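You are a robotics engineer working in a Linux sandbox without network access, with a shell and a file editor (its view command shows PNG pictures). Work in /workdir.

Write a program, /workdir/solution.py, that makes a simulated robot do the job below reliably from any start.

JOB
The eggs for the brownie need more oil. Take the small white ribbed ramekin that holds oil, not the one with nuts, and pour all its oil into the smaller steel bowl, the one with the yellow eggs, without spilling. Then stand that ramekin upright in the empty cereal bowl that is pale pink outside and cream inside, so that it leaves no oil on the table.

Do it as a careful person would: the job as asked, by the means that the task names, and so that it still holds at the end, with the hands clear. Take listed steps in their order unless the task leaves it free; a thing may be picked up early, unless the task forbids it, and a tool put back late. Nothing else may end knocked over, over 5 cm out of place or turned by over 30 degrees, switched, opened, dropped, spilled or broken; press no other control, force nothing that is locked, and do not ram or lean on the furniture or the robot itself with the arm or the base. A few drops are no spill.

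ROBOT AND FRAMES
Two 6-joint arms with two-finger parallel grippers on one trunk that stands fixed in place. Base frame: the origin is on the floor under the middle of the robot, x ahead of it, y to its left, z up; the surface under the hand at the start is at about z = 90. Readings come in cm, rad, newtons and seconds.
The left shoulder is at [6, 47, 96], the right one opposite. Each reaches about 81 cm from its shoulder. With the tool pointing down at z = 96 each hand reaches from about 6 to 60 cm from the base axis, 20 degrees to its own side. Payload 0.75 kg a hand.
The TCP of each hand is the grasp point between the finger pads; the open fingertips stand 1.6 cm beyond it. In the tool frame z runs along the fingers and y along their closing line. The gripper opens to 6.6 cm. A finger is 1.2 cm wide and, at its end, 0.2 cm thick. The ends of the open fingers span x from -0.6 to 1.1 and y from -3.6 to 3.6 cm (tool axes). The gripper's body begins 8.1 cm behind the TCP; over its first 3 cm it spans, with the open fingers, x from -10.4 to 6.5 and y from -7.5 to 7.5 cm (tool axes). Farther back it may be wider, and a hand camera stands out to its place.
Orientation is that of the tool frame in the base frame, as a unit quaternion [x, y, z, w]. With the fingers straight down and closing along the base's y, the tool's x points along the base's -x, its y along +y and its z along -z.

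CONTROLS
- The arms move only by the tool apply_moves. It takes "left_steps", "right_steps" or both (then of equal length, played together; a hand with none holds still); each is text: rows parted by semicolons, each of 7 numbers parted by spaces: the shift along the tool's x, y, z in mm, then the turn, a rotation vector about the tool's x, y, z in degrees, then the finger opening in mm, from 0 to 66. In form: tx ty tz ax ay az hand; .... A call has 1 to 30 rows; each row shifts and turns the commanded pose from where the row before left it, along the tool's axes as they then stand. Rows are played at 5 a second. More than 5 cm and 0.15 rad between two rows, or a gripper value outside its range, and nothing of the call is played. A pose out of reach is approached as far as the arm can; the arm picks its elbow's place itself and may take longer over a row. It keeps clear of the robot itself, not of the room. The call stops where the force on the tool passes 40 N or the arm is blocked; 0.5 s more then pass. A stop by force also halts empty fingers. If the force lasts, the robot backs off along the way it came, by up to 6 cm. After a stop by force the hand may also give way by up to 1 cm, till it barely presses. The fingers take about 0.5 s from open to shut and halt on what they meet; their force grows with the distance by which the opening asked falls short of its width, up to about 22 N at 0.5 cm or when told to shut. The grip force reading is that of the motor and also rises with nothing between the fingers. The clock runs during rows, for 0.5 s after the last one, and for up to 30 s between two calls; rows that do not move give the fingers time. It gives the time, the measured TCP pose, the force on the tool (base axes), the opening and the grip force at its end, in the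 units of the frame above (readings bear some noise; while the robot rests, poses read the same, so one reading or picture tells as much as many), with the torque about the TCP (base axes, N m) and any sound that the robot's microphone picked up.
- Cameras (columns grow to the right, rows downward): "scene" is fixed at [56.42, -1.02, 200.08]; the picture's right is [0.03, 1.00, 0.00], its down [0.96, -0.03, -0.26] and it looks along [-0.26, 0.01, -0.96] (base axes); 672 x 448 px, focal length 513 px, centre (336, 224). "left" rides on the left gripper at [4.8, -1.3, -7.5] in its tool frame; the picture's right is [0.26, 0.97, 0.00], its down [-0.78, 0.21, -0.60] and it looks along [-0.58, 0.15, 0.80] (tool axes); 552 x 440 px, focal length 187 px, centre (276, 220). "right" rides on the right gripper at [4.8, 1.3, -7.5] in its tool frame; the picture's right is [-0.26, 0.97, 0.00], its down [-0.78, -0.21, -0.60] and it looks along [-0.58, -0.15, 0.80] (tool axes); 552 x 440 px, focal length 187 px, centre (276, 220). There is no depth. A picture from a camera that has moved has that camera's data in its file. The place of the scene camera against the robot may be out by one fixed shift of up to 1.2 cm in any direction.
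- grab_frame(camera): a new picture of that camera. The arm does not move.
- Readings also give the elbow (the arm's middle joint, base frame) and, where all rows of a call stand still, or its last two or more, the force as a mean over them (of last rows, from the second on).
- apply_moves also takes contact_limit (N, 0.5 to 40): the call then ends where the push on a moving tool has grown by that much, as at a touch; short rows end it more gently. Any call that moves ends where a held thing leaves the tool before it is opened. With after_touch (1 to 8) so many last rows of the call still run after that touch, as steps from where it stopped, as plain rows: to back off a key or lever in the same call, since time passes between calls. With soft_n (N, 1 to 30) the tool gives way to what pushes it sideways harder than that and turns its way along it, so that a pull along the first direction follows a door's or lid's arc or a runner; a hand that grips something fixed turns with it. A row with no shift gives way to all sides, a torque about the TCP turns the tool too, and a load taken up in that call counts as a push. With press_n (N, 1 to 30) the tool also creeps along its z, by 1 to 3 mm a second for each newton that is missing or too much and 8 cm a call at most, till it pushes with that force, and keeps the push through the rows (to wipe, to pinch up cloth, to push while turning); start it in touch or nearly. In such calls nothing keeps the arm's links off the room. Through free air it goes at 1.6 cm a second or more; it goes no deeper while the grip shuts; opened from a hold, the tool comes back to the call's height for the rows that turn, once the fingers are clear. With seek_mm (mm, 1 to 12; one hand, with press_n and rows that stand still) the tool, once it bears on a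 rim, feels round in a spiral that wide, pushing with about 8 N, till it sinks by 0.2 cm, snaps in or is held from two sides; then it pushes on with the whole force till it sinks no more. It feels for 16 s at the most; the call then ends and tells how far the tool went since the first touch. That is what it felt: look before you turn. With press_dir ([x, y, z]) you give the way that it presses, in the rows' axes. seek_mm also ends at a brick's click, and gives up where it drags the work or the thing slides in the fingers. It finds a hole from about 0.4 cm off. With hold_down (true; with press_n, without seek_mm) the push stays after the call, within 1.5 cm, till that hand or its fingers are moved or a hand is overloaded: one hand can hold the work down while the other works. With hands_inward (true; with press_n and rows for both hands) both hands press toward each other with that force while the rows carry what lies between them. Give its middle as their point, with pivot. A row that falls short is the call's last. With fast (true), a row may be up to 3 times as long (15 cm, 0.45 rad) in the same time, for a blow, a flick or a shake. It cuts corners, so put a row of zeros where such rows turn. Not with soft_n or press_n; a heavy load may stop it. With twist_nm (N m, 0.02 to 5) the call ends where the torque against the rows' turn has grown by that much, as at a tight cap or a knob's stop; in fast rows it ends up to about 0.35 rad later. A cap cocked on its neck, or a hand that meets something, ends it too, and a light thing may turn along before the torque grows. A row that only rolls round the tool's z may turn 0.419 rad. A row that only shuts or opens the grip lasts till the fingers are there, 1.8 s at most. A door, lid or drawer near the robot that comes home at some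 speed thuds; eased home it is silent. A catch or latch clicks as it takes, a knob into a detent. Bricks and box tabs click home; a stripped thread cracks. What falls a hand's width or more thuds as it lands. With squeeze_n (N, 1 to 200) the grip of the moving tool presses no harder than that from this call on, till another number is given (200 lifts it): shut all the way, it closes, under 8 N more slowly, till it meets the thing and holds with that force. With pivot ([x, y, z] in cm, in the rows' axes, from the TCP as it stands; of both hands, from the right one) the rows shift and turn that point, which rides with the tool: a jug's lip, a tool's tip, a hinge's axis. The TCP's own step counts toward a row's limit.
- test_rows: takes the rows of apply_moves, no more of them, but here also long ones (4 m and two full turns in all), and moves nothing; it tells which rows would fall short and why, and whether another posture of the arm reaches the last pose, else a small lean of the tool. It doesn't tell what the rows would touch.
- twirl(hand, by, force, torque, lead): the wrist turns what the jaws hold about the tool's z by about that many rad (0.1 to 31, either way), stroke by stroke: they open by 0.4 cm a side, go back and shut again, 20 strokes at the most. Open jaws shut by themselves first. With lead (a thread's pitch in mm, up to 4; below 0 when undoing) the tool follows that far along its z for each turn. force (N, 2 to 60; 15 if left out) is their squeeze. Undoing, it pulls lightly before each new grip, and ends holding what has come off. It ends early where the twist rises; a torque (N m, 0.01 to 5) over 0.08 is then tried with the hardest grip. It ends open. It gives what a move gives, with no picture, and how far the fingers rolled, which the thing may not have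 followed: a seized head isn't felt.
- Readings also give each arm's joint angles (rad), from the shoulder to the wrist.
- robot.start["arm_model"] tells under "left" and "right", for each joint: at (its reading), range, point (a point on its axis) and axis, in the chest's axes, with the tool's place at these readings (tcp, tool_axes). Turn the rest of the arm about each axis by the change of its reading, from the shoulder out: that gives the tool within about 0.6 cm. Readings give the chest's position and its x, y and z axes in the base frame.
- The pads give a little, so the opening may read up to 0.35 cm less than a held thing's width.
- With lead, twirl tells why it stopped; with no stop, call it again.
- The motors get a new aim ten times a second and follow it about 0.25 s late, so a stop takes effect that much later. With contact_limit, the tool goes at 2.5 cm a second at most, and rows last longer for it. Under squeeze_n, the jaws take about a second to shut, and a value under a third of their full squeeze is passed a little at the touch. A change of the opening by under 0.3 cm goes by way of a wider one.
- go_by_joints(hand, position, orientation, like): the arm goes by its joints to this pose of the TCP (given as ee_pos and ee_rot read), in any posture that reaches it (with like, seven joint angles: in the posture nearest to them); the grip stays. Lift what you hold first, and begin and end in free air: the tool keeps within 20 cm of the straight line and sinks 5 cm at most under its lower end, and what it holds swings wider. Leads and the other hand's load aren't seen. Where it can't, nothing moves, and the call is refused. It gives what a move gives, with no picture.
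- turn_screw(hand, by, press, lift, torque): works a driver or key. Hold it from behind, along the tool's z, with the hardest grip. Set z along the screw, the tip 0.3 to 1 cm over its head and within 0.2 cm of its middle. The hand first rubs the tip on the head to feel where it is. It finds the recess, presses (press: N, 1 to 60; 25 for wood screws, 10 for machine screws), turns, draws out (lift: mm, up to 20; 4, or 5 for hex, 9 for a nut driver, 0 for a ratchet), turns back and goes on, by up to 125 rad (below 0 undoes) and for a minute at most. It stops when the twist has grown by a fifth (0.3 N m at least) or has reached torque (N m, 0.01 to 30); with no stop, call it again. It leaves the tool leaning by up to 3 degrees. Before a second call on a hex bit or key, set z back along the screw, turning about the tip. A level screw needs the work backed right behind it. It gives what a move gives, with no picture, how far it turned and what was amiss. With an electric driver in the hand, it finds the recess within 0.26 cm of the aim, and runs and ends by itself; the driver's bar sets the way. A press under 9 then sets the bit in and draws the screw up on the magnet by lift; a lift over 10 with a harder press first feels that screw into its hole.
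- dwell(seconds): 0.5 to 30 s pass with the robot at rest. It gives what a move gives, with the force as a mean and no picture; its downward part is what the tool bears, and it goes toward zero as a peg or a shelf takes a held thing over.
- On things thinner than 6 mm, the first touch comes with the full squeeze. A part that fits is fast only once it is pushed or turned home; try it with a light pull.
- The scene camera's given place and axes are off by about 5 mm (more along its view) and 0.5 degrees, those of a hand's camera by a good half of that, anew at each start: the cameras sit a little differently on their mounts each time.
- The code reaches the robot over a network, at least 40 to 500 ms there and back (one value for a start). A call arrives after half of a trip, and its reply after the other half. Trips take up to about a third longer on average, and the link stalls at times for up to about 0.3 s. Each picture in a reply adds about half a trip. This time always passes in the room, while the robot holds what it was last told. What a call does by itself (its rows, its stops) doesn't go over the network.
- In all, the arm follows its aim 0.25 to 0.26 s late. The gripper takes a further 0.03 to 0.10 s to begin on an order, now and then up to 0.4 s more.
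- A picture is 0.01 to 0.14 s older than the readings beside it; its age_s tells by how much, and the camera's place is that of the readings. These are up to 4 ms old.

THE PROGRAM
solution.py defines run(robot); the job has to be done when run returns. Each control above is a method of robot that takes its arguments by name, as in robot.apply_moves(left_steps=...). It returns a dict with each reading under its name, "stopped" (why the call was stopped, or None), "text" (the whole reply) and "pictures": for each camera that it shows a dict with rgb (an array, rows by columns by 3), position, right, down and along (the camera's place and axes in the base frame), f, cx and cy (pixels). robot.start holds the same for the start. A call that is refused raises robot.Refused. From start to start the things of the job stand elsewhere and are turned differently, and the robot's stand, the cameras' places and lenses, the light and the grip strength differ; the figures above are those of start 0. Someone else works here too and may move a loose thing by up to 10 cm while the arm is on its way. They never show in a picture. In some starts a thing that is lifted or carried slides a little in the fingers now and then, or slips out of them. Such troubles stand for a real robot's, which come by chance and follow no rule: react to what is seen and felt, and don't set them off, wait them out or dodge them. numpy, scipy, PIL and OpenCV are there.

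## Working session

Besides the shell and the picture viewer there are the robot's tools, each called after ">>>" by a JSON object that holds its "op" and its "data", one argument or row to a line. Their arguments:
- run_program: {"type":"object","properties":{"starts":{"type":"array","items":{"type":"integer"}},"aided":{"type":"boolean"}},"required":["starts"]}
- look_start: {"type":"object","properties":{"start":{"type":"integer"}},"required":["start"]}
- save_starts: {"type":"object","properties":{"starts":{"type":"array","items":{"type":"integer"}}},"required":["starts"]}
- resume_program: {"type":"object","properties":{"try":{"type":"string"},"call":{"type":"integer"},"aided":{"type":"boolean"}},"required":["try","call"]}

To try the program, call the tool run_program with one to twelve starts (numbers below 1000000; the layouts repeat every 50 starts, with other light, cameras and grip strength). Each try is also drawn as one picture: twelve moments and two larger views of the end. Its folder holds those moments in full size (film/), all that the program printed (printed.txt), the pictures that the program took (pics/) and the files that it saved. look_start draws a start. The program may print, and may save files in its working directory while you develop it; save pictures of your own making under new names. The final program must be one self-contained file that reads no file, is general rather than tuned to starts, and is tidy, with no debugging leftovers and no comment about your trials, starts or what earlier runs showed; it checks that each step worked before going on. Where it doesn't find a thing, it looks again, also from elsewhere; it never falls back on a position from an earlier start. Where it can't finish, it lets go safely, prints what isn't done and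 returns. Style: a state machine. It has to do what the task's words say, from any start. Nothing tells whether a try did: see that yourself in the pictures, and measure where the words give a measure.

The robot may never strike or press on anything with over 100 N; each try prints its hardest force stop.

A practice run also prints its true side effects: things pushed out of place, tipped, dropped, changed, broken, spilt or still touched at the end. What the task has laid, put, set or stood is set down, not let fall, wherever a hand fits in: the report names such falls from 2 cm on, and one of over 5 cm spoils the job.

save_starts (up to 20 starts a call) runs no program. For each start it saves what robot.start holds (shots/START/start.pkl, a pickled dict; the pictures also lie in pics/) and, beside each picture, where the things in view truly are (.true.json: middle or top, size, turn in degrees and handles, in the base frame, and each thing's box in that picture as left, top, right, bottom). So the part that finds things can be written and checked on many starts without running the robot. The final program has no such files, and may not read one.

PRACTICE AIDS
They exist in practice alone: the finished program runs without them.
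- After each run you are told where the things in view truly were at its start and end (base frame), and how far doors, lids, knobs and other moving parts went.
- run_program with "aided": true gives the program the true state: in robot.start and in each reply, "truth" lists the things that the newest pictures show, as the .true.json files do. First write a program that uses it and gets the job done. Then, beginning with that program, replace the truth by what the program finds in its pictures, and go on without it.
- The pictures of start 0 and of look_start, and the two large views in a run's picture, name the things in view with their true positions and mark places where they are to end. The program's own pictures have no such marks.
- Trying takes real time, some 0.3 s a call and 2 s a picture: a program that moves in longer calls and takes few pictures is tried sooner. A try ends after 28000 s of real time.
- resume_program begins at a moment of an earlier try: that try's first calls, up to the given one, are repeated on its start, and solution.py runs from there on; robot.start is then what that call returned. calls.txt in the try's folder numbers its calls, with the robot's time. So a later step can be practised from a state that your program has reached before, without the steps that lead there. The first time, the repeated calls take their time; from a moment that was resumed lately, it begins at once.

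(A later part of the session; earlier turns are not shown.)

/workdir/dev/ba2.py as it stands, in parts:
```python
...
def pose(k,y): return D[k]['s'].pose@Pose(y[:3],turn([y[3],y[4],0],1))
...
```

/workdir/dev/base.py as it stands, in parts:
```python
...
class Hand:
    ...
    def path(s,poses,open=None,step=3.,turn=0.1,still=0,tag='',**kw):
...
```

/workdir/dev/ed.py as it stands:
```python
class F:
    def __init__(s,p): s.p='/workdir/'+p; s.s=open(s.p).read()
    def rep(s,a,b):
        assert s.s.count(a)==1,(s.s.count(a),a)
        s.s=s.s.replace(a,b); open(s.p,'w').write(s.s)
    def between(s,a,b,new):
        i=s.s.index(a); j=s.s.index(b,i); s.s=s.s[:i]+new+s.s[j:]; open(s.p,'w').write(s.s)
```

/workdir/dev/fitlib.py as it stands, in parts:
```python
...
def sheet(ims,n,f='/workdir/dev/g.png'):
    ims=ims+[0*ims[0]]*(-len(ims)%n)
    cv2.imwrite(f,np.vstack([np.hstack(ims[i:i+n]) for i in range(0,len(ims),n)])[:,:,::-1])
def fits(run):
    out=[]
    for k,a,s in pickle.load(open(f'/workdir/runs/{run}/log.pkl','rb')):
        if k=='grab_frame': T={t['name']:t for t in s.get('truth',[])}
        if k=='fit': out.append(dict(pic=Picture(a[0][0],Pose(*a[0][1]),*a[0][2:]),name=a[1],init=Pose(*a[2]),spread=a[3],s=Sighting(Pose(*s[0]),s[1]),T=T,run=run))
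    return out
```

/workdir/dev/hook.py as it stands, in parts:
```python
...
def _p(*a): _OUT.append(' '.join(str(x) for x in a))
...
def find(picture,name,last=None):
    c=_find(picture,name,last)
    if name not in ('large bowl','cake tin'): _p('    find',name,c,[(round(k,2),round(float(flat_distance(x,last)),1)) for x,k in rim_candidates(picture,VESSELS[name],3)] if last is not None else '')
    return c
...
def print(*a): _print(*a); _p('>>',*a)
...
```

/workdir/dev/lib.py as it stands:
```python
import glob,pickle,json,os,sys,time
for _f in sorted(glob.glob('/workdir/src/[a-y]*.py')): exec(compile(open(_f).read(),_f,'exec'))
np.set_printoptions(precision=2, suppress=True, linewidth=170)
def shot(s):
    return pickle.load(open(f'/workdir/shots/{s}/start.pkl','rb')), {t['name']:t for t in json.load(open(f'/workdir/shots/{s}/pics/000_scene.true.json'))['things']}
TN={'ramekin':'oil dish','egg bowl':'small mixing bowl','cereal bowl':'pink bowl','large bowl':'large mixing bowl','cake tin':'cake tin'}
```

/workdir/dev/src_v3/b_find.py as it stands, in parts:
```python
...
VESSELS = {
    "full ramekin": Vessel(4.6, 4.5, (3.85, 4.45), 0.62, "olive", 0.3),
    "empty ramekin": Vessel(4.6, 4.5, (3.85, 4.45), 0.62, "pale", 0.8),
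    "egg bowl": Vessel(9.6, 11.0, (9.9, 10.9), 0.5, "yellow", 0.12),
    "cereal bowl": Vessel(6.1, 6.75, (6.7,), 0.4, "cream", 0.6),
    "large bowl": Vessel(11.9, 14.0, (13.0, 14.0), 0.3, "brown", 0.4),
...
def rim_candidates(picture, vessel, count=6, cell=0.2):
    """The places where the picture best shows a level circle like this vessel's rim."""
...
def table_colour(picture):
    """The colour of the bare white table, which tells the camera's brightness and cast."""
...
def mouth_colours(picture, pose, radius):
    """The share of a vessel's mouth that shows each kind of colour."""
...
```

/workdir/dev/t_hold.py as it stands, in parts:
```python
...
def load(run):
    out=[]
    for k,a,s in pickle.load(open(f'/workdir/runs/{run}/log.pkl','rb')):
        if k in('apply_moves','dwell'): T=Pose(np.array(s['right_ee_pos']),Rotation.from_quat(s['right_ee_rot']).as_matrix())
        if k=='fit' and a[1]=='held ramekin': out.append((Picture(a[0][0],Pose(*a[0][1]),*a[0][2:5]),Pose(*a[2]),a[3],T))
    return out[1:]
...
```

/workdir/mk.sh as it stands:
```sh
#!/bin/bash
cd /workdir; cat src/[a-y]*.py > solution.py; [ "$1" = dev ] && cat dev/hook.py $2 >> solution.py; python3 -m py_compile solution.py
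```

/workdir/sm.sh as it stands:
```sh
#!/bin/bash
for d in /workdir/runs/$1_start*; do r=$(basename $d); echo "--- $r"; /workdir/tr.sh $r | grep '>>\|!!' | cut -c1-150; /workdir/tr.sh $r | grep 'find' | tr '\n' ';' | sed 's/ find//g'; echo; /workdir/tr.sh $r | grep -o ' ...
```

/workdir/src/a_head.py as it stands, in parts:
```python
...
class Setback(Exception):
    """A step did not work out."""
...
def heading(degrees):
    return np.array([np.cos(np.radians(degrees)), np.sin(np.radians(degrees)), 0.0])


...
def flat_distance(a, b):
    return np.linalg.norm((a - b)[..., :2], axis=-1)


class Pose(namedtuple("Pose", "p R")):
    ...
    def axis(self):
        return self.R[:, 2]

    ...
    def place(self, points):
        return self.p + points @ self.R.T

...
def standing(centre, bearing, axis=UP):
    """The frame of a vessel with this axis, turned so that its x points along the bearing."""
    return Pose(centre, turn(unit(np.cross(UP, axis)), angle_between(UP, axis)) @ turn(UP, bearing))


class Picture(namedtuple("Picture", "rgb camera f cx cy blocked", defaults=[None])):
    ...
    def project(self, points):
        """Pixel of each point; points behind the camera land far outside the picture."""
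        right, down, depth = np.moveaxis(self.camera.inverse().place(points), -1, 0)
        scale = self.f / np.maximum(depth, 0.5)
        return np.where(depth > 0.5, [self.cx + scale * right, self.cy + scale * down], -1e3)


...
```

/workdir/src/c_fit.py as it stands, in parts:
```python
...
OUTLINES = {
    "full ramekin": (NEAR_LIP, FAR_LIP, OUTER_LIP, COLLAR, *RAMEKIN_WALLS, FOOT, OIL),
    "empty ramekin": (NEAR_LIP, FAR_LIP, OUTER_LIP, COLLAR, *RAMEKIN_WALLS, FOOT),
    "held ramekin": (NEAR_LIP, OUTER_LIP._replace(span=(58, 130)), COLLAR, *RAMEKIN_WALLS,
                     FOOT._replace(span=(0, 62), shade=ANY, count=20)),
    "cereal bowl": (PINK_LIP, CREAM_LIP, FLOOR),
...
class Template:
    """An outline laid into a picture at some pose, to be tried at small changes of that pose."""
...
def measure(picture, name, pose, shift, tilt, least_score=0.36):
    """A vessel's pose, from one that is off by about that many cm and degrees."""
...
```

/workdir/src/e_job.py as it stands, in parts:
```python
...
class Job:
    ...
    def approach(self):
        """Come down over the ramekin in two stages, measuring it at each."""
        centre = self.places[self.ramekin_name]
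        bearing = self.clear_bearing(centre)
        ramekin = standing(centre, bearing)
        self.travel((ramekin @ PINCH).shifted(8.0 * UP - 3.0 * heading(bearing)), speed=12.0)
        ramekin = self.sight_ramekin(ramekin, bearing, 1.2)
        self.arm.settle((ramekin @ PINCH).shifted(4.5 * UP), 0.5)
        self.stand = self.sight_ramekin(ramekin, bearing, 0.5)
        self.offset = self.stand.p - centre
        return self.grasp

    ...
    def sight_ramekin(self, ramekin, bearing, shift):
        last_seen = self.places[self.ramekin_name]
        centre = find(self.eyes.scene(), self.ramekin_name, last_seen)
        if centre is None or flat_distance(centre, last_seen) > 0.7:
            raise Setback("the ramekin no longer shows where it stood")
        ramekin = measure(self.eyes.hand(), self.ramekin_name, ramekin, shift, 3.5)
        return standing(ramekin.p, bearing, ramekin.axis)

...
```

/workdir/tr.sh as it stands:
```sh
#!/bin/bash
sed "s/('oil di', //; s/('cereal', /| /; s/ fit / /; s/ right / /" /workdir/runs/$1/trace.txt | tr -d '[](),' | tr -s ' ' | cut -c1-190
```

```bash
cd /workdir; ./sm.sh 012
```

```text
--- 012_start12
>> approach: the ramekin no longer shows where it stood
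>> approach: the ramekin no longer shows where it stood
>> approach: the ramekin no longer shows where it stood
>> approach: the ramekin no longer shows where it stood
>> approach: the ramekin no longer shows where it stood
>> approach: the ramekin no longer shows where it stood
>> approach: the ramekin no longer shows where it stood
>> approach: the ramekin no longer shows where it stood
>> approach: the ramekin no longer shows where it stood
>> approach: the ramekin no longer shows where it stood
>> Not done: the oil has not all been poured into the egg bowl.
>> Not done: the ramekin was not seen standing upright in the cereal bowl.
 full ramekin 31.6 6.6 94.6 ; egg bowl 47.8 14.8 99.6 ; cereal bowl 42.4 -7.6 96.1 ; full ramekin None 0.43 50.3 0.39 14.4 0.38 23.6; full ramekin 31.6 6.6 94.6 0.92 0.0 0.42 50.3 0.41 38.8; egg bowl 47.6 14.8 99.6 0.95 0.2 0.74 42.2 0.45 23.0; cereal bowl 42.4 -7.6 96.1 0.84 0.0 0.64 20.7 0.61 20.8; full ramekin None 0.43 50.3 0.39 14.4 0.38 23.6; full ramekin 31.6 6.6 94.6 0.92 0.0 0.42 38.6 0.42 50.3; egg bowl 47.6 14.8 99.6 0.95 0.0 0.74 42.1 0.45 23.0; cereal bowl 42.4 -7.6 96.1 0.84 0.0 0.63 20.7 0.6 20.8; full ramekin None 0.42 50.2 0.39 14.4 0.38 23.3; full ramekin 31.6 6.6 94.6 0.92 0.0 0.43 50.2 0.4 38.6; egg bowl 47.6 14.8 99.6 0.95 0.0 0.74 42.1 0.45 23.0; cereal bowl 42.4 -7.6 96.1 0.84 0.0 0.64 20.7 0.61 20.8; full ramekin None 0.42 50.3 0.39 14.4 0.38 23.5; full ramekin 31.6 6.6 94.6 0.92 0.0 0.43 50.2 0.42 38.4; egg bowl 47.6 14.8 99.6 0.95 0.0 0.74 42.1 0.45 23.0; cereal bowl 42.4 -7.6 96.1 0.84 0.0 0.64 20.7 0.61 20.8; full ramekin None 0.42 50.2 0.4 14.4 0.39 23.4; full ramekin 31.6 6.6 94.6 0.92 0.0 0.43 50.2 0.42 38.6; egg bowl 47.6 14.8 99.6 0.95 0.0 0.74 42.1 0.45 23.0; cereal bowl 42.4 -7.6 96.1 0.84 0.0 0.64 20.7 0.6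 21.0; full ramekin None 0.43 50.2 0.39 14.4 0.38 34.6; full ramekin 31.6 6.6 94.6 0.92 0.0 0.43 50.2 0.41 38.6; egg bowl 47.6 14.8 99.6 0.95 0.0 0.74 42.1 0.45 23.0; cereal bowl 42.4 -7.6 96.1 0.84 0.0 0.64 20.5 0.61 20.7; full ramekin None 0.42 50.2 0.39 14.4 0.38 23.4; full ramekin 31.6 6.6 94.6 0.92 0.0 0.43 50.2 0.41 38.6; egg bowl 47.6 14.8 99.6 0.95 0.0 0.74 42.1 0.45 23.0; cereal bowl 42.4 -7.6 96.1 0.84 0.0 0.63 20.7 0.6 20.8; full ramekin None 0.43 50.2 0.39 14.4 0.38 18.3; full ramekin 31.6 6.6 94.6 0.92 0.0 0.43 50.3 0.42 38.8; egg bowl 47.6 14.8 99.6 0.95 0.0 0.74 42.1 0.45 23.0; cereal bowl 42.4 -7.6 96.1 0.84 0.0 0.64 20.7 0.6 20.8; full ramekin None 0.42 50.2 0.4 14.4 0.38 34.8; full ramekin 31.6 6.6 94.6 0.92 0.0 0.42 50.3 0.41 38.4; egg bowl 47.6 14.8 99.6 0.95 0.0 0.74 42.1 0.45 23.0; cereal bowl 42.4 -7.6 96.1 0.84 0.0 0.64 20.7 0.6 20.8; full ramekin None 0.42 50.2 0.4 14.4 0.38 18.3;



--- 012_start15
>> approach: the ramekin no longer shows where it stood
>> approach: the ramekin no longer shows where it stood
>> approach: the ramekin no longer shows where it stood
>> approach: the ramekin no longer shows where it stood
>> approach: the ramekin no longer shows where it stood
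>> approach: the ramekin no longer shows where it stood
>> approach: the ramekin no longer shows where it stood
>> approach: the ramekin no longer shows where it stood
>> approach: the ramekin no longer shows where it stood
>> approach: the ramekin no longer shows where it stood
>> Not done: the oil has not all been poured into the egg bowl.
>> Not done: the ramekin was not seen standing upright in the cereal bowl.
 cereal bowl 43.6 -14.6 96.1 ; egg bowl 53.2 8.2 99.6 ; full ramekin 35.8 6.4 94.6 ; full ramekin None 0.45 13.7 0.44 55.0 0.4 27.9; cereal bowl 43.6 -14.6 96.1 0.8 0.0 0.61 19.6 0.59 22.4; egg bowl 53.2 8.2 99.6 0.94 0.0 0.77 42.2 0.49 24.5; full ramekin 35.8 6.4 94.6 0.91 0.0 0.46 13.7 0.44 55.0; full ramekin None 0.46 13.7 0.44 55.0 0.4 44.2; cereal bowl 43.6 -14.6 96.1 0.8 0.0 0.62 19.4 0.59 22.4; egg bowl 53.2 8.2 99.6 0.94 0.0 0.76 42.2 0.49 24.5; full ramekin 35.8 6.4 94.6 0.91 0.0 0.46 13.7 0.45 55.0; full ramekin None 0.46 13.7 0.45 55.0 0.41 44.4; cereal bowl 43.6 -14.6 96.1 0.8 0.0 0.63 19.6 0.59 22.4; egg bowl 53.2 8.2 99.6 0.94 0.0 0.76 42.2 0.5 24.5; full ramekin 35.8 6.4 94.6 0.91 0.0 0.46 13.7 0.44 55.0; full ramekin None 0.46 13.7 0.44 55.0 0.4 44.2; cereal bowl 43.6 -14.6 96.1 0.8 0.0 0.62 19.6 0.59 22.4; egg bowl 53.2 8.2 99.6 0.94 0.0 0.76 42.2 0.49 24.7; full ramekin 35.8 6.4 94.6 0.91 0.0 0.46 13.7 0.44 55.0; full ramekin None 0.46 13.7 0.44 55.0 0.4 44.4; cereal bowl 43.6 -14.6 96.1 0.8 0.0 0.62 19.4 0.59 22.4; egg bowl 53.2 8.2 99.6 0.94 0.0 0.76 42.2 0.5 25.1; full ramekin 35.8 6.4 94.6 0.91 0.0 0.45 13.7 0.45 55.0; full ramekin None 0.46 13.7 0.44 55.0 0.4 48.6; cereal bowl 43.6 -14.6 96.1 0.81 0.0 0.61 19.6 0.59 22.4; egg bowl 53.2 8.2 99.6 0.94 0.0 0.77 42.2 0.5 24.5; full ramekin 35.8 6.4 94.6 0.9 0.0 0.46 13.7 0.44 55.0; full ramekin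 None 0.45 13.7 0.44 55.0 0.4 44.4; cereal bowl 43.6 -14.6 96.1 0.8 0.0 0.62 19.6 0.59 22.4; egg bowl 53.2 8.2 99.6 0.94 0.0 0.76 42.2 0.49 24.5; full ramekin 35.8 6.4 94.6 0.91 0.0 0.45 13.7 0.45 55.0; full ramekin None 0.45 13.7 0.44 55.0 0.4 44.2; cereal bowl 43.6 -14.6 96.1 0.8 0.0 0.64 19.6 0.59 22.4; egg bowl 53.2 8.2 99.6 0.94 0.0 0.76 42.2 0.5 25.1; full ramekin 35.8 6.4 94.6 0.91 0.0 0.46 13.7 0.44 55.0; full ramekin None 0.46 13.7 0.44 55.0 0.41 44.2; cereal bowl 43.6 -14.6 96.1 0.8 0.0 0.61 19.6 0.59 22.4; egg bowl 53.2 8.2 99.6 0.94 0.0 0.76 42.2 0.49 25.1; full ramekin 35.8 6.4 94.6 0.91 0.0 0.46 13.7 0.45 55.0; full ramekin None 0.46 13.7 0.45 55.0 0.4 44.2;



--- 012_start2
 cereal bowl 54.2 -15.8 96.1 ; full ramekin 29.8 2.2 94.6 ; egg bowl 48. 4.6 99.6 ; full ramekin 29.8 2.2 94.6 0.89 0.0 0.44 3.1 0.39 27.5; full ramekin 29.8 2.2 94.6 0.72 0.0 0.39 63.9 0.38 27.5; egg bowl 48. 4.6 99.6 0.79 0.0 0.76 38.7 0.41 22.1; cereal bowl 54.4 -15.8 96.1 0.79 0.2 0.6 23.2 0.52 24.2;
 fing.89 full.59 full.64 held.59 held.67 held.68 held.66 held.64 held.62 held.69 held.64 cere.75 held.63 cere.69 empt.66
hold 0.16 4.05 -0.71 -0.5 1. ;hold 0.1 4.05 -0.71 -2. 1.7;
 pic 46 55.1 -16.3 94.2 0 | 55.0 -16.2 93.1 0; pic 48 55.0 -16.2 94.0 3 | 55.0 -16.2 93.1 0; pic 50 54.9 -16.2 94.1 1 | 55.0 -16.2 93.1 0;
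--- 012_start7
 cereal bowl 48.8 -18.6 96.1 ; egg bowl 49.2 3.4 99.6 ; full ramekin 31.6 8.6 94.6 ; full ramekin 31.6 8.6 94.6 0.77 0.0 0.54 56.4 0.43 3.1; full ramekin 31.6 8.6 94.6 0.66 0.0 0.53 56.4 0.4 3.1; egg bowl 49.2 3.4 99.6 0.8 0.0 0.74 40.4 0.46 22.6; cereal bowl 49. -18.8 96.1 0.74 0.3 0.57 19.6 0.5 22.6;
 fing.89 full.66 full.64 held.60 held.69 held.67 held.67 held.68 held.67 held.70 held.65 cere.71 held.61 cere.69 empt.70
hold 0.19 4.08 -0.67 -0.4 -2.5;hold 0.15 4.15 -0.54 -5.6 -2.8;
 pic 45 47.9 -17.8 94.2 1 | 48.1 -18.0 93.1 1; pic 47 47.7 -17.8 94.0 3 | 47.9 -17.8 93.1 0; pic 49 47.7 -17.8 94.0 4 | 47.9 -17.8 93.1 0;
```

```bash
cd /workdir/dev; python3 - <<'E'
from fitlib import *
ims=[]
for run in ('012_start12','012_start15','012_start2','012_start7'):
    L=pickle.load(open(f'../runs/{run}/log.pkl','rb'))
    G=[r for k,a,r in L if k=='grab_frame' and a['camera']=='scene']
    ims.append(G[1]['pictures']['scene']['rgb'][60:420,160:560]); print(G[1]['pictures']['scene']['position'])
sheet(ims,4)
print([ (s,np.round(shot(s)[0]['pictures']['scene']['position']).astype(int).tolist()) for s in list(range(20))+list(range(50,56))])
E
```

```text
[ 21.64  -9.06 201.81]
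[ -7.07  -7.12 230.41]
[ 62.09  18.79 197.35]
[ 56.89   2.94 196.03]
[(0, [56, -1, 200]), (1, [60, 33, 193]), (2, [62, 19, 197]), (3, [68, -12, 198]), (4, [6, -23, 196]), (5, [40, 4, 201]), (6, [67, 2, 197]), (7, [57, 3, 196]), (8, [-9, 6, 229]), (9, [71, 23, 229]), (10, [56, 17, 194]), (11, [54, 2, 201]), (12, [22, -9, 202]), (13, [43, 10, 202]), (14, [53, -4, 201]), (15, [-7, -7, 230]), (16, [59, -11, 201]), (17, [24, 19, 199]), (18, [72, 4, 232]), (19, [-1, -3, 197]), (50, [63, -20, 188]), (51, [34, -25, 200]), (52, [26, 16, 203]), (53, [7, 8, 198]), (54, [45, 34, 200]), (55, [46, 12, 201])]
```

View /workdir/dev/g.png

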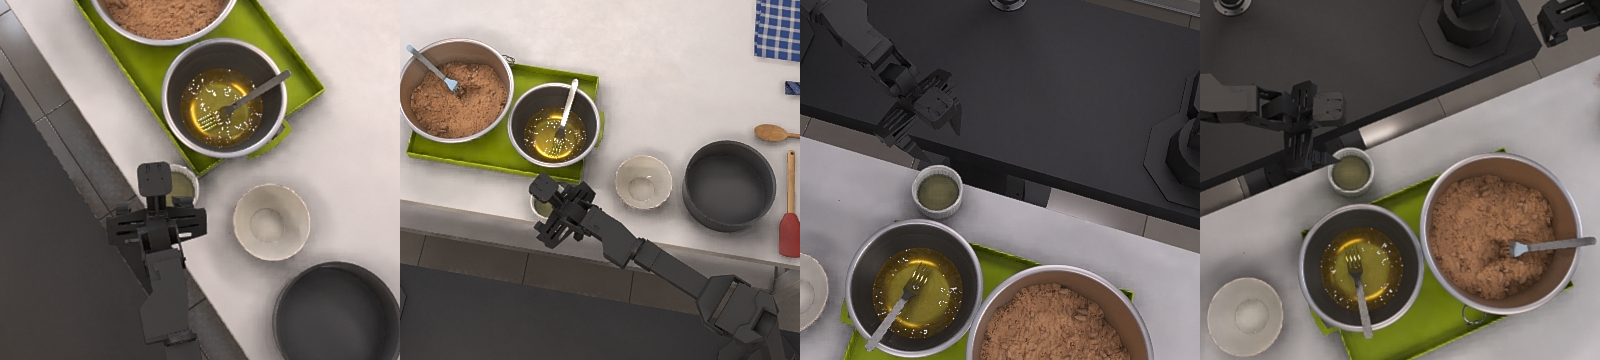

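```bash
cd /workdir/dev; cat > t_false.py <<'E'
from fitlib import *
from multiprocessing import Pool
cv2.setNumThreads(1)
F=[f for r in sys.argv[1].split(',') for f in fits(r) if f['name'][:4] in('full',)]
def col(p,pose):
    c=mouth_colours(p,pose,4.5); return round(float(c['olive']),2)
def job(i):
    f=F[i]; p=f['pic']; o=OUTLINES[f['name']]; s=f['s']; out=[]
    for a in (0,60,120,180,240,300):
        init=standing(s.pose.p+8*heading(a),0)
        try: x=measure(p,f['name'],init,f['spread'][0],3.5); out.append((round(float(np.linalg.norm(x.p-s.pose.p)),1),round(float(x.p[2]-s.pose.p[2]),1),col(p,x)))
        except Setback: pass
    return ' '.join(map(str,(f['run'],'%.2f'%s.score,col(p,s.pose),table_colour(p),out)))
with Pool(2) as pool: print('\n'.join(pool.map(job,range(len(F)))))
E
python3 t_false.py 011_start0,011_start1,011_start6,011_start18,011_start7,010_start5,011_start12,012_start2,010_start3,010_start14
```

```text
011_start0 0.60 0.39 [225. 224. 230.] [(9.4, -0.4, 0.61)]
011_start0 0.62 0.26 [219. 218. 220.] []
011_start1 0.56 0.4 [202.5 193.  191.5] [(9.0, 0.9, 0.42)]
011_start1 0.61 0.26 [210. 200. 199.] [(9.9, -0.3, 0.23)]
011_start6 0.54 0.33 [224. 215. 212.] [(5.3, -2.9, 0.19), (10.9, 2.2, 0.88)]
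011_start6 0.44 0.22 [223. 214. 209.] [(9.9, -0.3, 0.53)]
011_start18 0.57 0.36 [204. 203. 205.] [(12.4, -1.9, 0.48), (11.5, -1.1, 0.0)]
011_start18 0.62 0.31 [212. 214. 218.] [(9.6, 0.2, 0.01)]
011_start7 0.64 0.46 [249. 248. 251.] []
011_start7 0.64 0.26 [255. 255. 254.] []
010_start5 0.57 0.34 [254. 253. 254.] [(11.0, 1.5, 0.5)]
010_start5 0.54 0.21 [227.5 222.  227. ] []
011_start12 0.57 0.4 [223. 219. 220.] [(12.0, -0.9, 0.37)]
011_start12 0.69 0.3 [217.  212.5 212.5] []
011_start12 0.59 0.42 [206. 202. 203.] []
011_start12 0.67 0.26 [221.  217.5 218. ] []
011_start12 0.62 0.4 [210. 205. 206.] [(11.0, -0.4, 0.08)]
011_start12 0.62 0.26 [234. 230. 231.] []
012_start2 0.59 0.41 [228. 228. 237.] [(11.7, -1.4, 0.51), (10.4, -1.3, 0.06)]
012_start2 0.64 0.3 [234. 233. 238.] [(8.4, 0.3, 0.78)]
010_start3 0.58 0.34 [194. 187. 183.] [(10.9, -1.2, 0.37)]
010_start3 0.58 0.26 [203. 196. 193.] [(9.6, -0.0, 0.23)]
010_start14 0.66 0.45 [204. 204. 210.] [(9.3, -0.7, 0.27), (10.8, -0.8, 0.47)]
010_start14 0.61 0.31 [209.5 211.  216.5] []
```

```bash
cd /workdir && python3 - <<'E'
import sys; sys.path.insert(0,'dev')
from ed import F
f=F('src/e_job.py')
f.rep('''        if centre is None or flat_distance(centre, last_seen) > 0.7:
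            raise Setback("the ramekin no longer shows where it stood")''','''        if centre is not None and flat_distance(centre, last_seen) > 1.0:
            raise Setback("the ramekin has been moved")''')
f.rep('self.offset = self.stand.p - centre','self.offset = np.clip(self.stand.p - centre, -1.8, 1.8)')
F('dev/hook.py').rep("_p('    find',name,c,[(round(k,2),round(float(flat_distance(x,last)),1)) for x,k in rim_candidates(picture,VESSELS[name],3)] if last is not None else '')","_p('    find',name[:4],c if c is None else c[:2])")
E
./mk.sh dev; sed -i "s/| cut -c1-150;/| cut -c1-150 | uniq -c;/" sm.sh
```

```text
(no output)
```

>>> {"op": "run_program", "data": {
  "starts": [12,15,8,19],
  "aided": true
}}

```text
start 12: the program ran to its end; ended at 177 s after 79 calls; force stops 0; side effects: none; picture: runs/013_start12/film.png
truly, at the start (base frame, cm): oil dish middle [32.2, 6.0, 92.3], turned 90.0 degrees; small mixing bowl middle [48.2, 13.9, 95.0], turned 90.0 degrees; pink bowl top [42.7, -8.4, 90.7], turned -16.0 degrees; silicone spatula middle [41.5, -44.5, 90.6], turned -178.0 degrees; whisk middle [42.5, -54.0, 92.7], turned 168.0 degrees; large mixing bowl middle [52.2, 38.4, 96.1], turned 90.0 degrees; cake tin middle [41.5, -28.5, 93.7], turned 90.0 degrees; fork middle [57.3, 44.4, 98.0], turned -111.0 degrees; small hanging ring middle [40.3, 20.1, 96.5], turned to 90.0 degrees (shut 8.0, open 100.0); hazelnut dish middle [42.0, 74.5, 92.3], turned 90.0 degrees; wooden spoon middle [59.5, -49.5, 90.8], turned 93.0 degrees; serving tray middle [51.9, 27.2, 91.5], turned 90.0 degrees; lid middle [34.0, 85.0, 102.0], turned 75.0 degrees; large hanging ring middle [63.2, 28.3, 99.2], turned to 33.0 degrees (shut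 8.0, open 100.0); cocoa tin middle [34.0, 85.0, 96.3], turned 75.0 degrees; split ring middle [64.5, 27.9, 97.3], turned to 0.0 degrees (shut -70.0, open 70.0)
truly, at the end (base frame, cm): oil dish middle [42.9, -8.4, 94.0], turned 71.0 degrees; small mixing bowl middle [48.2, 13.9, 95.0], turned 90.0 degrees; pink bowl top [42.7, -8.4, 90.7], turned -16.0 degrees; silicone spatula middle [41.5, -44.5, 90.6], turned -178.0 degrees; large mixing bowl middle [52.2, 38.4, 96.1], turned 90.0 degrees; whisk middle [42.5, -54.0, 92.7], turned 168.0 degrees; fork middle [57.3, 44.3, 98.0], turned -110.0 degrees; cake tin middle [41.5, -28.5, 93.7], turned 90.0 degrees; small hanging ring middle [40.3, 20.1, 96.5], turned to 90.0 degrees (shut 8.0, open 100.0); hazelnut dish middle [42.0, 74.5, 92.3], turned 90.0 degrees; serving tray middle [51.9, 27.2, 91.5], turned 90.0 degrees; wooden spoon middle [59.5, -49.5, 90.8], turned 93.0 degrees; lid middle [34.0, 85.0, 102.0], turned 75.0 degrees; large hanging ring middle [63.2, 28.4, 99.1], turned to 35.1 degrees (shut 8.0, open 100.0); split ring middle [64.5, 28.0, 97.2], turned to 0.0 degrees (shut -70.0, open 70.0); cocoa tin middle [34.0, 85.0, 96.3], turned 75.0 degrees
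truly, parts that move: small hanging ring turns from 8 (shut) to 100 (open) degrees: 90 at the start, 90 to 90 on the way, 90 at the end; large hanging ring turns from 8 (shut) to 100 (open) degrees: 33 at the start, 33 to 35.1 on the way, 35.1 at the end; split ring turns from -70 (shut) to 70 (open) degrees: 0 at the start, 0 to 0 on the way, 0 at the end
lift: stopped in row 7 (right hand): the held thing left the tool; the commanded pose is now the measured one

start 15: the program ran to its end; ended at 175 s after 82 calls; force stops 0; side effects: none; picture: runs/013_start15/film.png
truly, at the start (base frame, cm): oil dish middle [35.9, 6.9, 92.3], turned 175.0 degrees; small mixing bowl middle [53.2, 8.9, 95.0], turned 90.0 degrees; pink bowl top [43.7, -13.9, 90.7], turned 175.0 degrees; silicone spatula middle [46.5, -49.5, 90.6], turned -178.0 degrees; cake tin middle [46.5, -33.5, 93.7], turned 90.0 degrees; whisk middle [47.5, -59.0, 92.7], turned 168.0 degrees; large mixing bowl middle [57.2, 33.4, 96.1], turned 90.0 degrees; lid middle [39.0, 80.0, 102.0], turned 75.0 degrees; hazelnut dish middle [47.0, 69.5, 92.3], turned 90.0 degrees; fork middle [62.3, 39.4, 98.0], turned -111.0 degrees; cocoa tin middle [39.0, 80.0, 96.3], turned 75.0 degrees; small hanging ring middle [45.3, 15.1, 96.5], turned to 90.0 degrees (shut 8.0, open 100.0); cereal bowl middle [43.7, -13.9, 93.1], turned 175.0 degrees; wooden spoon middle [64.5, -54.5, 90.8], turned 93.0 degrees; serving tray middle [56.9, 22.2, 91.5], turned 90.0 degrees
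truly, at the end (base frame, cm): oil dish middle [43.7, -14.0, 94.0], turned 172.0 degrees; small mixing bowl middle [53.2, 8.9, 95.0], turned 90.0 degrees; pink bowl top [43.7, -13.9, 90.7], turned 175.0 degrees; silicone spatula middle [46.5, -49.5, 90.6], turned -178.0 degrees; cake tin middle [46.5, -33.5, 93.7], turned 90.0 degrees; whisk middle [47.5, -59.0, 92.7], turned 168.0 degrees; large mixing bowl middle [57.2, 33.4, 96.1], turned 90.0 degrees; lid middle [39.0, 80.0, 102.0], turned 75.0 degrees; hazelnut dish middle [47.0, 69.5, 92.3], turned 90.0 degrees; fork middle [62.3, 39.3, 98.0], turned -110.0 degrees; cocoa tin middle [39.0, 80.0, 96.3], turned 75.0 degrees; small hanging ring middle [45.3, 15.1, 96.5], turned to 90.0 degrees (shut 8.0, open 100.0); cereal bowl middle [43.7, -13.9, 93.1], turned 175.0 degrees; wooden spoon middle [64.5, -54.5, 90.8], turned 93.0 degrees; serving tray middle [56.9, 22.2, 91.5], turned 90.0 degrees
truly, parts that move: small hanging ring turns from 8 (shut) to 100 (open) degrees: 90 at the start, 90 to 90 on the way, 90 at the end
lift: the fingers do not hold the ramekin

start 8: the program ran to its end; ended at 113 s after 51 calls; force stops 0; side effects: none; picture: runs/013_start8/film.png
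truly, at the start (base frame, cm): oil dish middle [37.2, 1.0, 92.3], turned 90.0 degrees; small mixing bowl middle [53.2, 8.9, 95.0], turned 90.0 degrees; pink bowl top [49.1, -14.4, 90.7], turned 90.0 degrees; silicone spatula middle [46.5, -49.5, 90.6], turned -178.0 degrees; cake tin middle [46.5, -33.5, 93.7], turned 90.0 degrees; whisk middle [47.5, -59.0, 92.7], turned 168.0 degrees; large mixing bowl middle [57.2, 33.4, 96.1], turned 90.0 degrees; lid middle [39.0, 80.0, 102.0], turned 75.0 degrees; hazelnut dish middle [47.0, 69.5, 92.3], turned 90.0 degrees; fork middle [62.3, 39.4, 98.0], turned -111.0 degrees; cocoa tin middle [39.0, 80.0, 96.3], turned 75.0 degrees; wooden spoon middle [64.5, -54.5, 90.8], turned 93.0 degrees; cereal bowl middle [49.1, -14.4, 93.1], turned 90.0 degrees; serving tray middle [56.9, 22.2, 91.5], turned 90.0 degrees
truly, at the end (base frame, cm): oil dish middle [48.9, -14.5, 94.1], turned 67.0 degrees; small mixing bowl middle [53.2, 8.9, 95.0], turned 90.0 degrees; pink bowl top [48.9, -14.4, 90.7], turned 88.0 degrees; silicone spatula middle [46.5, -49.5, 90.6], turned -178.0 degrees; cake tin middle [46.5, -33.5, 93.7], turned 90.0 degrees; whisk middle [47.5, -59.0, 92.7], turned 168.0 degrees; large mixing bowl middle [57.2, 33.4, 96.1], turned 90.0 degrees; lid middle [39.0, 80.0, 102.0], turned 75.0 degrees; hazelnut dish middle [47.0, 69.5, 92.3], turned 90.0 degrees; fork middle [62.3, 39.3, 98.0], turned -110.0 degrees; cocoa tin middle [39.0, 80.0, 96.3], turned 75.0 degrees; serving tray middle [56.9, 22.2, 91.5], turned 90.0 degrees; wooden spoon middle [64.5, -54.5, 90.8], turned 93.0 degrees
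truly, parts that move: small hanging ring turns from 8 (shut) to 100 (open) degrees: 90 at the start, 90 to 90 on the way, 90 at the end

start 19: the program ran to its end; ended at 125 s after 52 calls; force stops 0; side effects: none; picture: runs/013_start19/film.png
truly, at the start (base frame, cm): oil dish middle [33.1, -9.8, 92.3], turned -107.0 degrees; small mixing bowl middle [48.2, 8.9, 95.0], turned 90.0 degrees; pink bowl top [52.5, -13.0, 90.7], turned -79.0 degrees; silicone spatula middle [41.5, -49.5, 90.6], turned -178.0 degrees; cake tin middle [41.5, -33.5, 93.7], turned 90.0 degrees; whisk middle [42.5, -59.0, 92.7], turned 168.0 degrees; large mixing bowl middle [52.2, 33.4, 96.1], turned 90.0 degrees; fork middle [57.3, 39.4, 98.0], turned -111.0 degrees; hazelnut dish middle [42.0, 69.5, 92.3], turned 90.0 degrees; lid middle [34.0, 80.0, 102.0], turned 75.0 degrees; cocoa tin middle [34.0, 80.0, 96.3], turned 75.0 degrees; wooden spoon middle [59.5, -54.5, 90.8], turned 93.0 degrees; serving tray middle [51.9, 22.2, 91.5], turned 90.0 degrees
truly, at the end (base frame, cm): oil dish middle [52.5, -13.0, 94.1], turned -123.0 degrees; small mixing bowl middle [48.2, 8.9, 95.0], turned 90.0 degrees; pink bowl top [52.5, -13.0, 90.7], turned -79.0 degrees; silicone spatula middle [41.5, -49.5, 90.6], turned -178.0 degrees; cake tin middle [41.5, -33.5, 93.7], turned 90.0 degrees; large mixing bowl middle [52.2, 33.4, 96.1], turned 90.0 degrees; fork middle [57.3, 39.3, 98.0], turned -110.0 degrees; whisk middle [42.5, -59.0, 92.7], turned 168.0 degrees; hazelnut dish middle [42.0, 69.5, 92.3], turned 90.0 degrees; lid middle [34.0, 80.0, 102.0], turned 75.0 degrees; cocoa tin middle [34.0, 80.0, 96.3], turned 75.0 degrees; wooden spoon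 middle [59.5, -54.5, 90.8], turned 93.0 degrees; serving tray middle [51.9, 22.2, 91.5], turned 90.0 degrees
truly, parts that move: small hanging ring turns from 8 (shut) to 100 (open) degrees: 90 at the start, 90 to 90 on the way, 90 at the end; large hanging ring turns from 8 (shut) to 100 (open) degrees: 34.3 at the start, 34.3 to 35 on the way, 35 at the end
```

```bash
cd /workdir; ./sm.sh 013
```

```text
--- 013_start12
      1 !! 20 't: 37.4' 'stopped in row 7 right hand: the held thing left the tool; the commanded pose is now the measured one'
      1 >> lift: stopped in row 7 right hand: the held thing left the tool; the commanded pose is now the measured one
 cere 42.4 -7.6; full 31.6 6.6; egg 47.8 14.8; full None; full None; cere 42.4 -7.6; full 32. 6.8; egg 47.6 14.8; full None; full None; egg 47.6 14.8; cere 42.2 -7.8;
 fing.79 full.55 full.66 held.52 held.46 full.58 full.66 held.55 held.62 held.70 held.68 held.69 held.68 held.67 held.69 cere.58 held.71 cere.64 empt.65
hold -0.73 4.21 -1.01 -12.6 1.8;hold 0.12 4.13 -0.66 -11. -2.9;
 pic 73 43.1 -8.5 94.4 1 | 42.7 -8.4 93.1 0; pic 75 42.9 -8.5 94.0 4 | 42.7 -8.4 93.1 0; pic 77 42.9 -8.4 94.0 3 | 42.7 -8.4 93.1 0;
--- 013_start15
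      1 >> lift: the fingers do not hold the ramekin
 cere 43.6 -14.6; full 35.8 6.4; egg 53.2 8.2; full None; full None; cere 43.6 -14.6; full 35.6 6.8; egg 53.2 8.2; full None; full None; egg 53.4 8.4; cere None; cere 43.6 -14.6;
 fing.81 full.58 full.62 held.63 full.58 full.60 held.61 held.70 held.70 held.67 held.69 held.67 held.66 held.59 cere.51 held.54 cere.70 empt.66
hold 0.14 4.01 -0.62 -0.1 -0.3;hold 0.03 4.14 0.79 -15.7 -2.9;
 pic 76 43.7 -14.0 94.1 3 | 43.7 -13.9 93.1 0; pic 78 43.7 -14.0 94.0 3 | 43.7 -13.9 93.1 0; pic 80 43.7 -14.0 94.0 3 | 43.7 -13.9 93.1 0;
--- 013_start19
 full 33.6 -9.4; cere 53.2 -12.6; egg 49.2 9.4; full None; full None; egg 49.2 9.4; cere 53.2 -12.6;
 fing.82 full.57 full.68 held.55 held.62 held.63 held.67 held.64 held.66 held.61 held.60 cere.66 held.56 cere.65 empt.65
hold 0.16 4.05 -0.86 0. -1.4;hold 0.12 4.17 -0.16 -17.2 -2.4;
 pic 46 52.6 -13.0 94.2 3 | 52.5 -13.0 93.1 0; pic 48 52.5 -13.0 94.1 1 | 52.5 -13.0 93.1 0; pic 50 52.5 -13.0 94.1 1 | 52.5 -13.0 93.1 0;
--- 013_start8
 cere 48.2 -13.4; full 36.4 2. ; egg 52.4 10. ; full None; full None; egg 52.4 10. ; cere 48.2 -13.4;
 fing.78 full.57 full.59 held.49 held.62 held.66 held.58 held.66 held.67 held.61 held.68 cere.63 held.67 cere.61 empt.68
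hold 0.3 4.05 -0.98 -0.8 -2. ;hold 0.24 4.1 -0.9 -1. -1.9;
 pic 45 49.1 -14.5 94.1 1 | 49.1 -14.4 93.1 0; pic 47 48.9 -14.6 94.1 2 | 48.9 -14.5 93.1 0; pic 49 48.9 -14.5 94.1 2 | 48.9 -14.4 93.1 0;
```

```bash
cd /workdir; for r in 013_start15 013_start19 013_start12; do echo $r; ./tr.sh $r | grep '==\| mv \|held' | sed 's/ mv [0-9]* r t \([0-9.]*\).* w \([0-9.]*\) el.*/t\1:\2/; s/.*held.*hold \(.*\)/[\1]/; s/== /#/' | tr '\n' ' ' | sed 's/.*#approach\(.*#grasp.*#carry\)/\1/' ; echo; done; ./tr.sh 013_start12 | sed -n '/== grasp/,/== survey/p' | head -24;  ./tr.sh 013_start15 | sed -n '/== lift/,/== survey/p' | head -8
```

```text
013_start15
 t52.0:6.56 t56.2:6.56 #grasp t60.7:2.99 t63.1:2.99 t64.7:2.99 [0.14 4.01 -0.62 -0.1 -0.3] #lift t71.8:0.54 [0.09 4.05 -0.65 -1. -0.4] t76.3:0.49 #carry [0.15 4.09 -0.54 -5.3 -0.5] t80.8:0.49 #pour t83.8:0.49 [0.16 4.03 -0.52 -5.3 -0.7] t95.6:0.49 [0.24 4.1 -0.58 -5.8 0.6] t105.5:0.48 #drain [0.18 4.15 -0.62 -8.7 0.7] #level t121.2:0.41 [0.2 4.09 -0.47 -15.6 -2.9] #aim t126.0:0.41 t129.0:0.41 t138.2:0.39 t144.6:0.38 [0.1 4.16 0.69 -16. -3.4] t149.1:0.38 t150.7:0.38 t152.3:0.38 [0.03 4.14 0.79 -15.7 -2.9] #set_down t156.7:0.38 t158.7:0.38 t160.9:0.38 t166.5:0.78 #verify #withdraw t170.3:0.78 t174.6:0.78 
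013_start19
 t7.0:6.6 t12.9:6.6 #grasp t18.2:3.02 t20.7:3.02 t22.4:3.02 [0.24 3.91 -0.85 1.5 -1.4] #lift t30.5:0.61 [0.16 4.05 -0.86 0. -1.4] t35.2:0.61 #carry [0.2 4.03 -0.87 -0.1 -1.2] t40.4:0.6 #pour t43.8:0.54 [0.31 3.97 -0.92 -5.9 -1.1] t56.4:0.47 [0.12 4.17 -0.63 -9.1 -1.8] t66.8:0.46 #drain [0.09 4.17 -0.64 -11.4 -1.1] #level t83.4:0.46 [0.09 4.11 -0.65 -12.5 -2.4] #aim t88.1:0.46 t90.6:0.45 t95.2:0.39 [0.13 4.21 -0.17 -16.9 -2.3] t100.0:0.39 t101.7:0.39 [0.12 4.17 -0.16 -17.2 -2.4] #set_down t106.7:0.39 t108.8:0.39 t111.0:0.39 t116.5:0.77 #verify #withdraw t120.7:0.77 t125.1:0.77 
013_start12
 t58.0:6.6 t62.9:6.6 #grasp t68.1:3.0 t69.8:3.0 t72.3:3.0 t74.1:3.0 [0.3 3.87 -0.94 1.4 -1.6] #lift t82.1:0.67 [0.24 4.03 -0.93 -0.4 -2.5] t86.9:0.66 #carry [0.27 4.05 -0.92 -0.2 -2.7] t91.3:0.66 #pour t94.7:0.65 [0.24 4.07 -0.88 -2. -3.1] t106.7:0.65 [0.21 4.05 -0.92 -2.1 -2.5] t117.0:0.59 #drain [0.15 4.07 -0.88 -5.8 -1.6] #level t133.5:0.49 [0.17 4.09 -0.73 -10.7 -3.3] #aim t138.9:0.48 t142.0:0.48 t145.6:0.48 [0.16 4.15 -0.69 -11.1 -2.9] t150.5:0.48 t152.5:0.48 [0.12 4.13 -0.66 -11. -2.9] #set_down t157.4:0.48 t159.6:0.48 t161.9:0.48 t167.5:0.98 #verify #withdraw t172.1:0.98 t176.7:0.98 
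== grasp
 mv 11 r t 21.2 28.2 9.1 97.5 err -0.03 0.02 -0.15 F 2. 4. 6. w 3.0 el 1.33 lead -34 -5 -6 7
 mv 12 r t 23.8 28.2 9.1 94.6 err 0.01 0.02 0.19 F -0. 3. 6. w 3.0 el 1.38 lead -34 -5 -6 7
 mv 13 r t 25.5 28.2 9.1 94.3 err 0.02 0.05 0.18 F 2. 3. 6. w 3.0 el 1.38 lead -34 -5 -6 10
 pic 17 32.6 6.1 92.3 1 | 42.7 -8.4 93.1 0
 held 31.47 7.26 95.35 d -0.25 0.15 0.24 ax -4.5 -0.4 sc 0.52 hold 0.28 3.87 -0.87 1.1 -0.9
== lift
 mv 18 r t 33.7 28.2 9.2 96.7 err 0.01 0.1 0.21 F 2. 5. -8. w 0.44 el 1.33 lead -36 -5 1 10
 pic 19 32.6 6.2 92.5 3 | 42.7 -8.4 93.1 0
 held 32.01 7.89 98.57 d 0.53 0.53 0.53 ax -12.4 -11.6 sc 0.46 hold -0.73 4.21 -1.01 -12.6 1.8
!! 20 't: 37.4' 'stopped in row 7 right hand: the held thing left the tool; the commanded pose is now the measured one'
 mv 20 r t 37.4 28.2 9.3 107. err -0.07 0.12 -5.2 F 3. 6. 6. w 0.0 el 1.24 lead -36 -5 1 10
>> lift: stopped in row 7 right hand: the held thing left the tool; the commanded pose is now the measured one
== recover
 pic 21 32.5 6.0 92.3 0 | 42.7 -8.4 93.1 0
 pic 23 32.5 6.0 92.3 0 | 42.7 -8.4 93.1 0
 mv 24 r t 41.9 28.1 9.4 107. err -0.16 -0.08 -0.38 F -5. -14. -7. w 0.59 el 1.10 lead -36 2 -13 10
== survey
== grasp
 mv 36 r t 68.1 28.6 9.2 97.5 err -0.13 -0.28 -0.69 F 3. 4. 6. w 3.0 el 1.34 lead -36 9 -16 -3
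 mv 37 r t 69.8 28.6 9.2 97.5 err 0.1 -0.07 0.03 F -2. -4. -2. w 3.0 el 1.32 lead -36 9 -15 -3
 mv 38 r t 72.3 28.6 9.2 94.6 err 0.09 -0.06 0. F 2. 3. 6. w 3.0 el 1.37 lead -36 9 -15 -3
 mv 39 r t 74.1 28.6 9.2 94.3 err 0.1 -0.01 -0.12 F 2. 4. 6. w 3.0 el 1.38 lead -36 6 -15 -2
 pic 43 33.0 6.0 92.3 0 | 42.7 -8.4 93.1 0
== lift
 mv 18 r t 29.9 32.1 9.6 96.8 err 0.04 0.25 0.71 F 1. 1. -8. w 0.0 el 1.20 lead -33 -3 0 11
 pic 19 35.8 7.4 92.3 0 | 43.7 -13.9 93.1 0
>> lift: the fingers do not hold the ramekin
== recover
 pic 20 35.8 7.4 92.3 0 | 43.7 -13.9 93.1 0
 pic 22 35.8 7.4 92.3 0 | 43.7 -13.9 93.1 0
 mv 23 r t 34.7 32.1 9.9 103.3 err -0.03 0.05 -0.98 F 0. 0. -8. w 0.58 el 1.05 lead -33 -3 0 11
```

```bash
cd /workdir/dev; python3 - <<'E'
from fitlib import *
ims=[]
for r in ('013_start15','013_start12','013_start19'):
    for f in fits(r):
        if f['name']=='cereal bowl':
            p=f['pic']; im=p.rgb.copy()
            o=Template(p,OUTLINES['cereal bowl'],f['s'].pose); u,v=p.project(f['s'].pose.place(o.points))
            for a,b,w in zip(u,v,o.weights): cv2.circle(im,(int(a),int(b)),1,(255,0,0) if w else (0,0,255),-1)
            cv2.putText(im,'%.2f %s'%(f['s'].score,f['run']),(3,290),0,.5,(255,255,0),1)
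            ims.append(im[:300,:420]); print(r,f['s'].pose.p,f['s'].pose.p-f['init'].p,np.degrees(f['s'].pose.axis[:2]))
sheet(ims,3)
E
```

```text
013_start15 [ 43.77 -13.96  96.55] [ 0.44 -0.29  0.2 ] [-1.56  4.05]
013_start15 [ 43.78 -13.79  96.09] [ 0.01  0.17 -0.47] [-0.01  1.4 ]
013_start12 [43.27 -7.76 96.67] [ 0.94 -0.26 -0.02] [-4.62  2.63]
013_start12 [42.99 -7.57 96.81] [-0.29  0.18  0.14] [-4.01  1.08]
013_start19 [ 52.78 -12.39  96.28] [ 0.1   0.37 -0.08] [-1.33  0.93]
013_start19 [ 52.8  -12.46  96.04] [ 0.03 -0.07 -0.24] [0.09 1.17]
```

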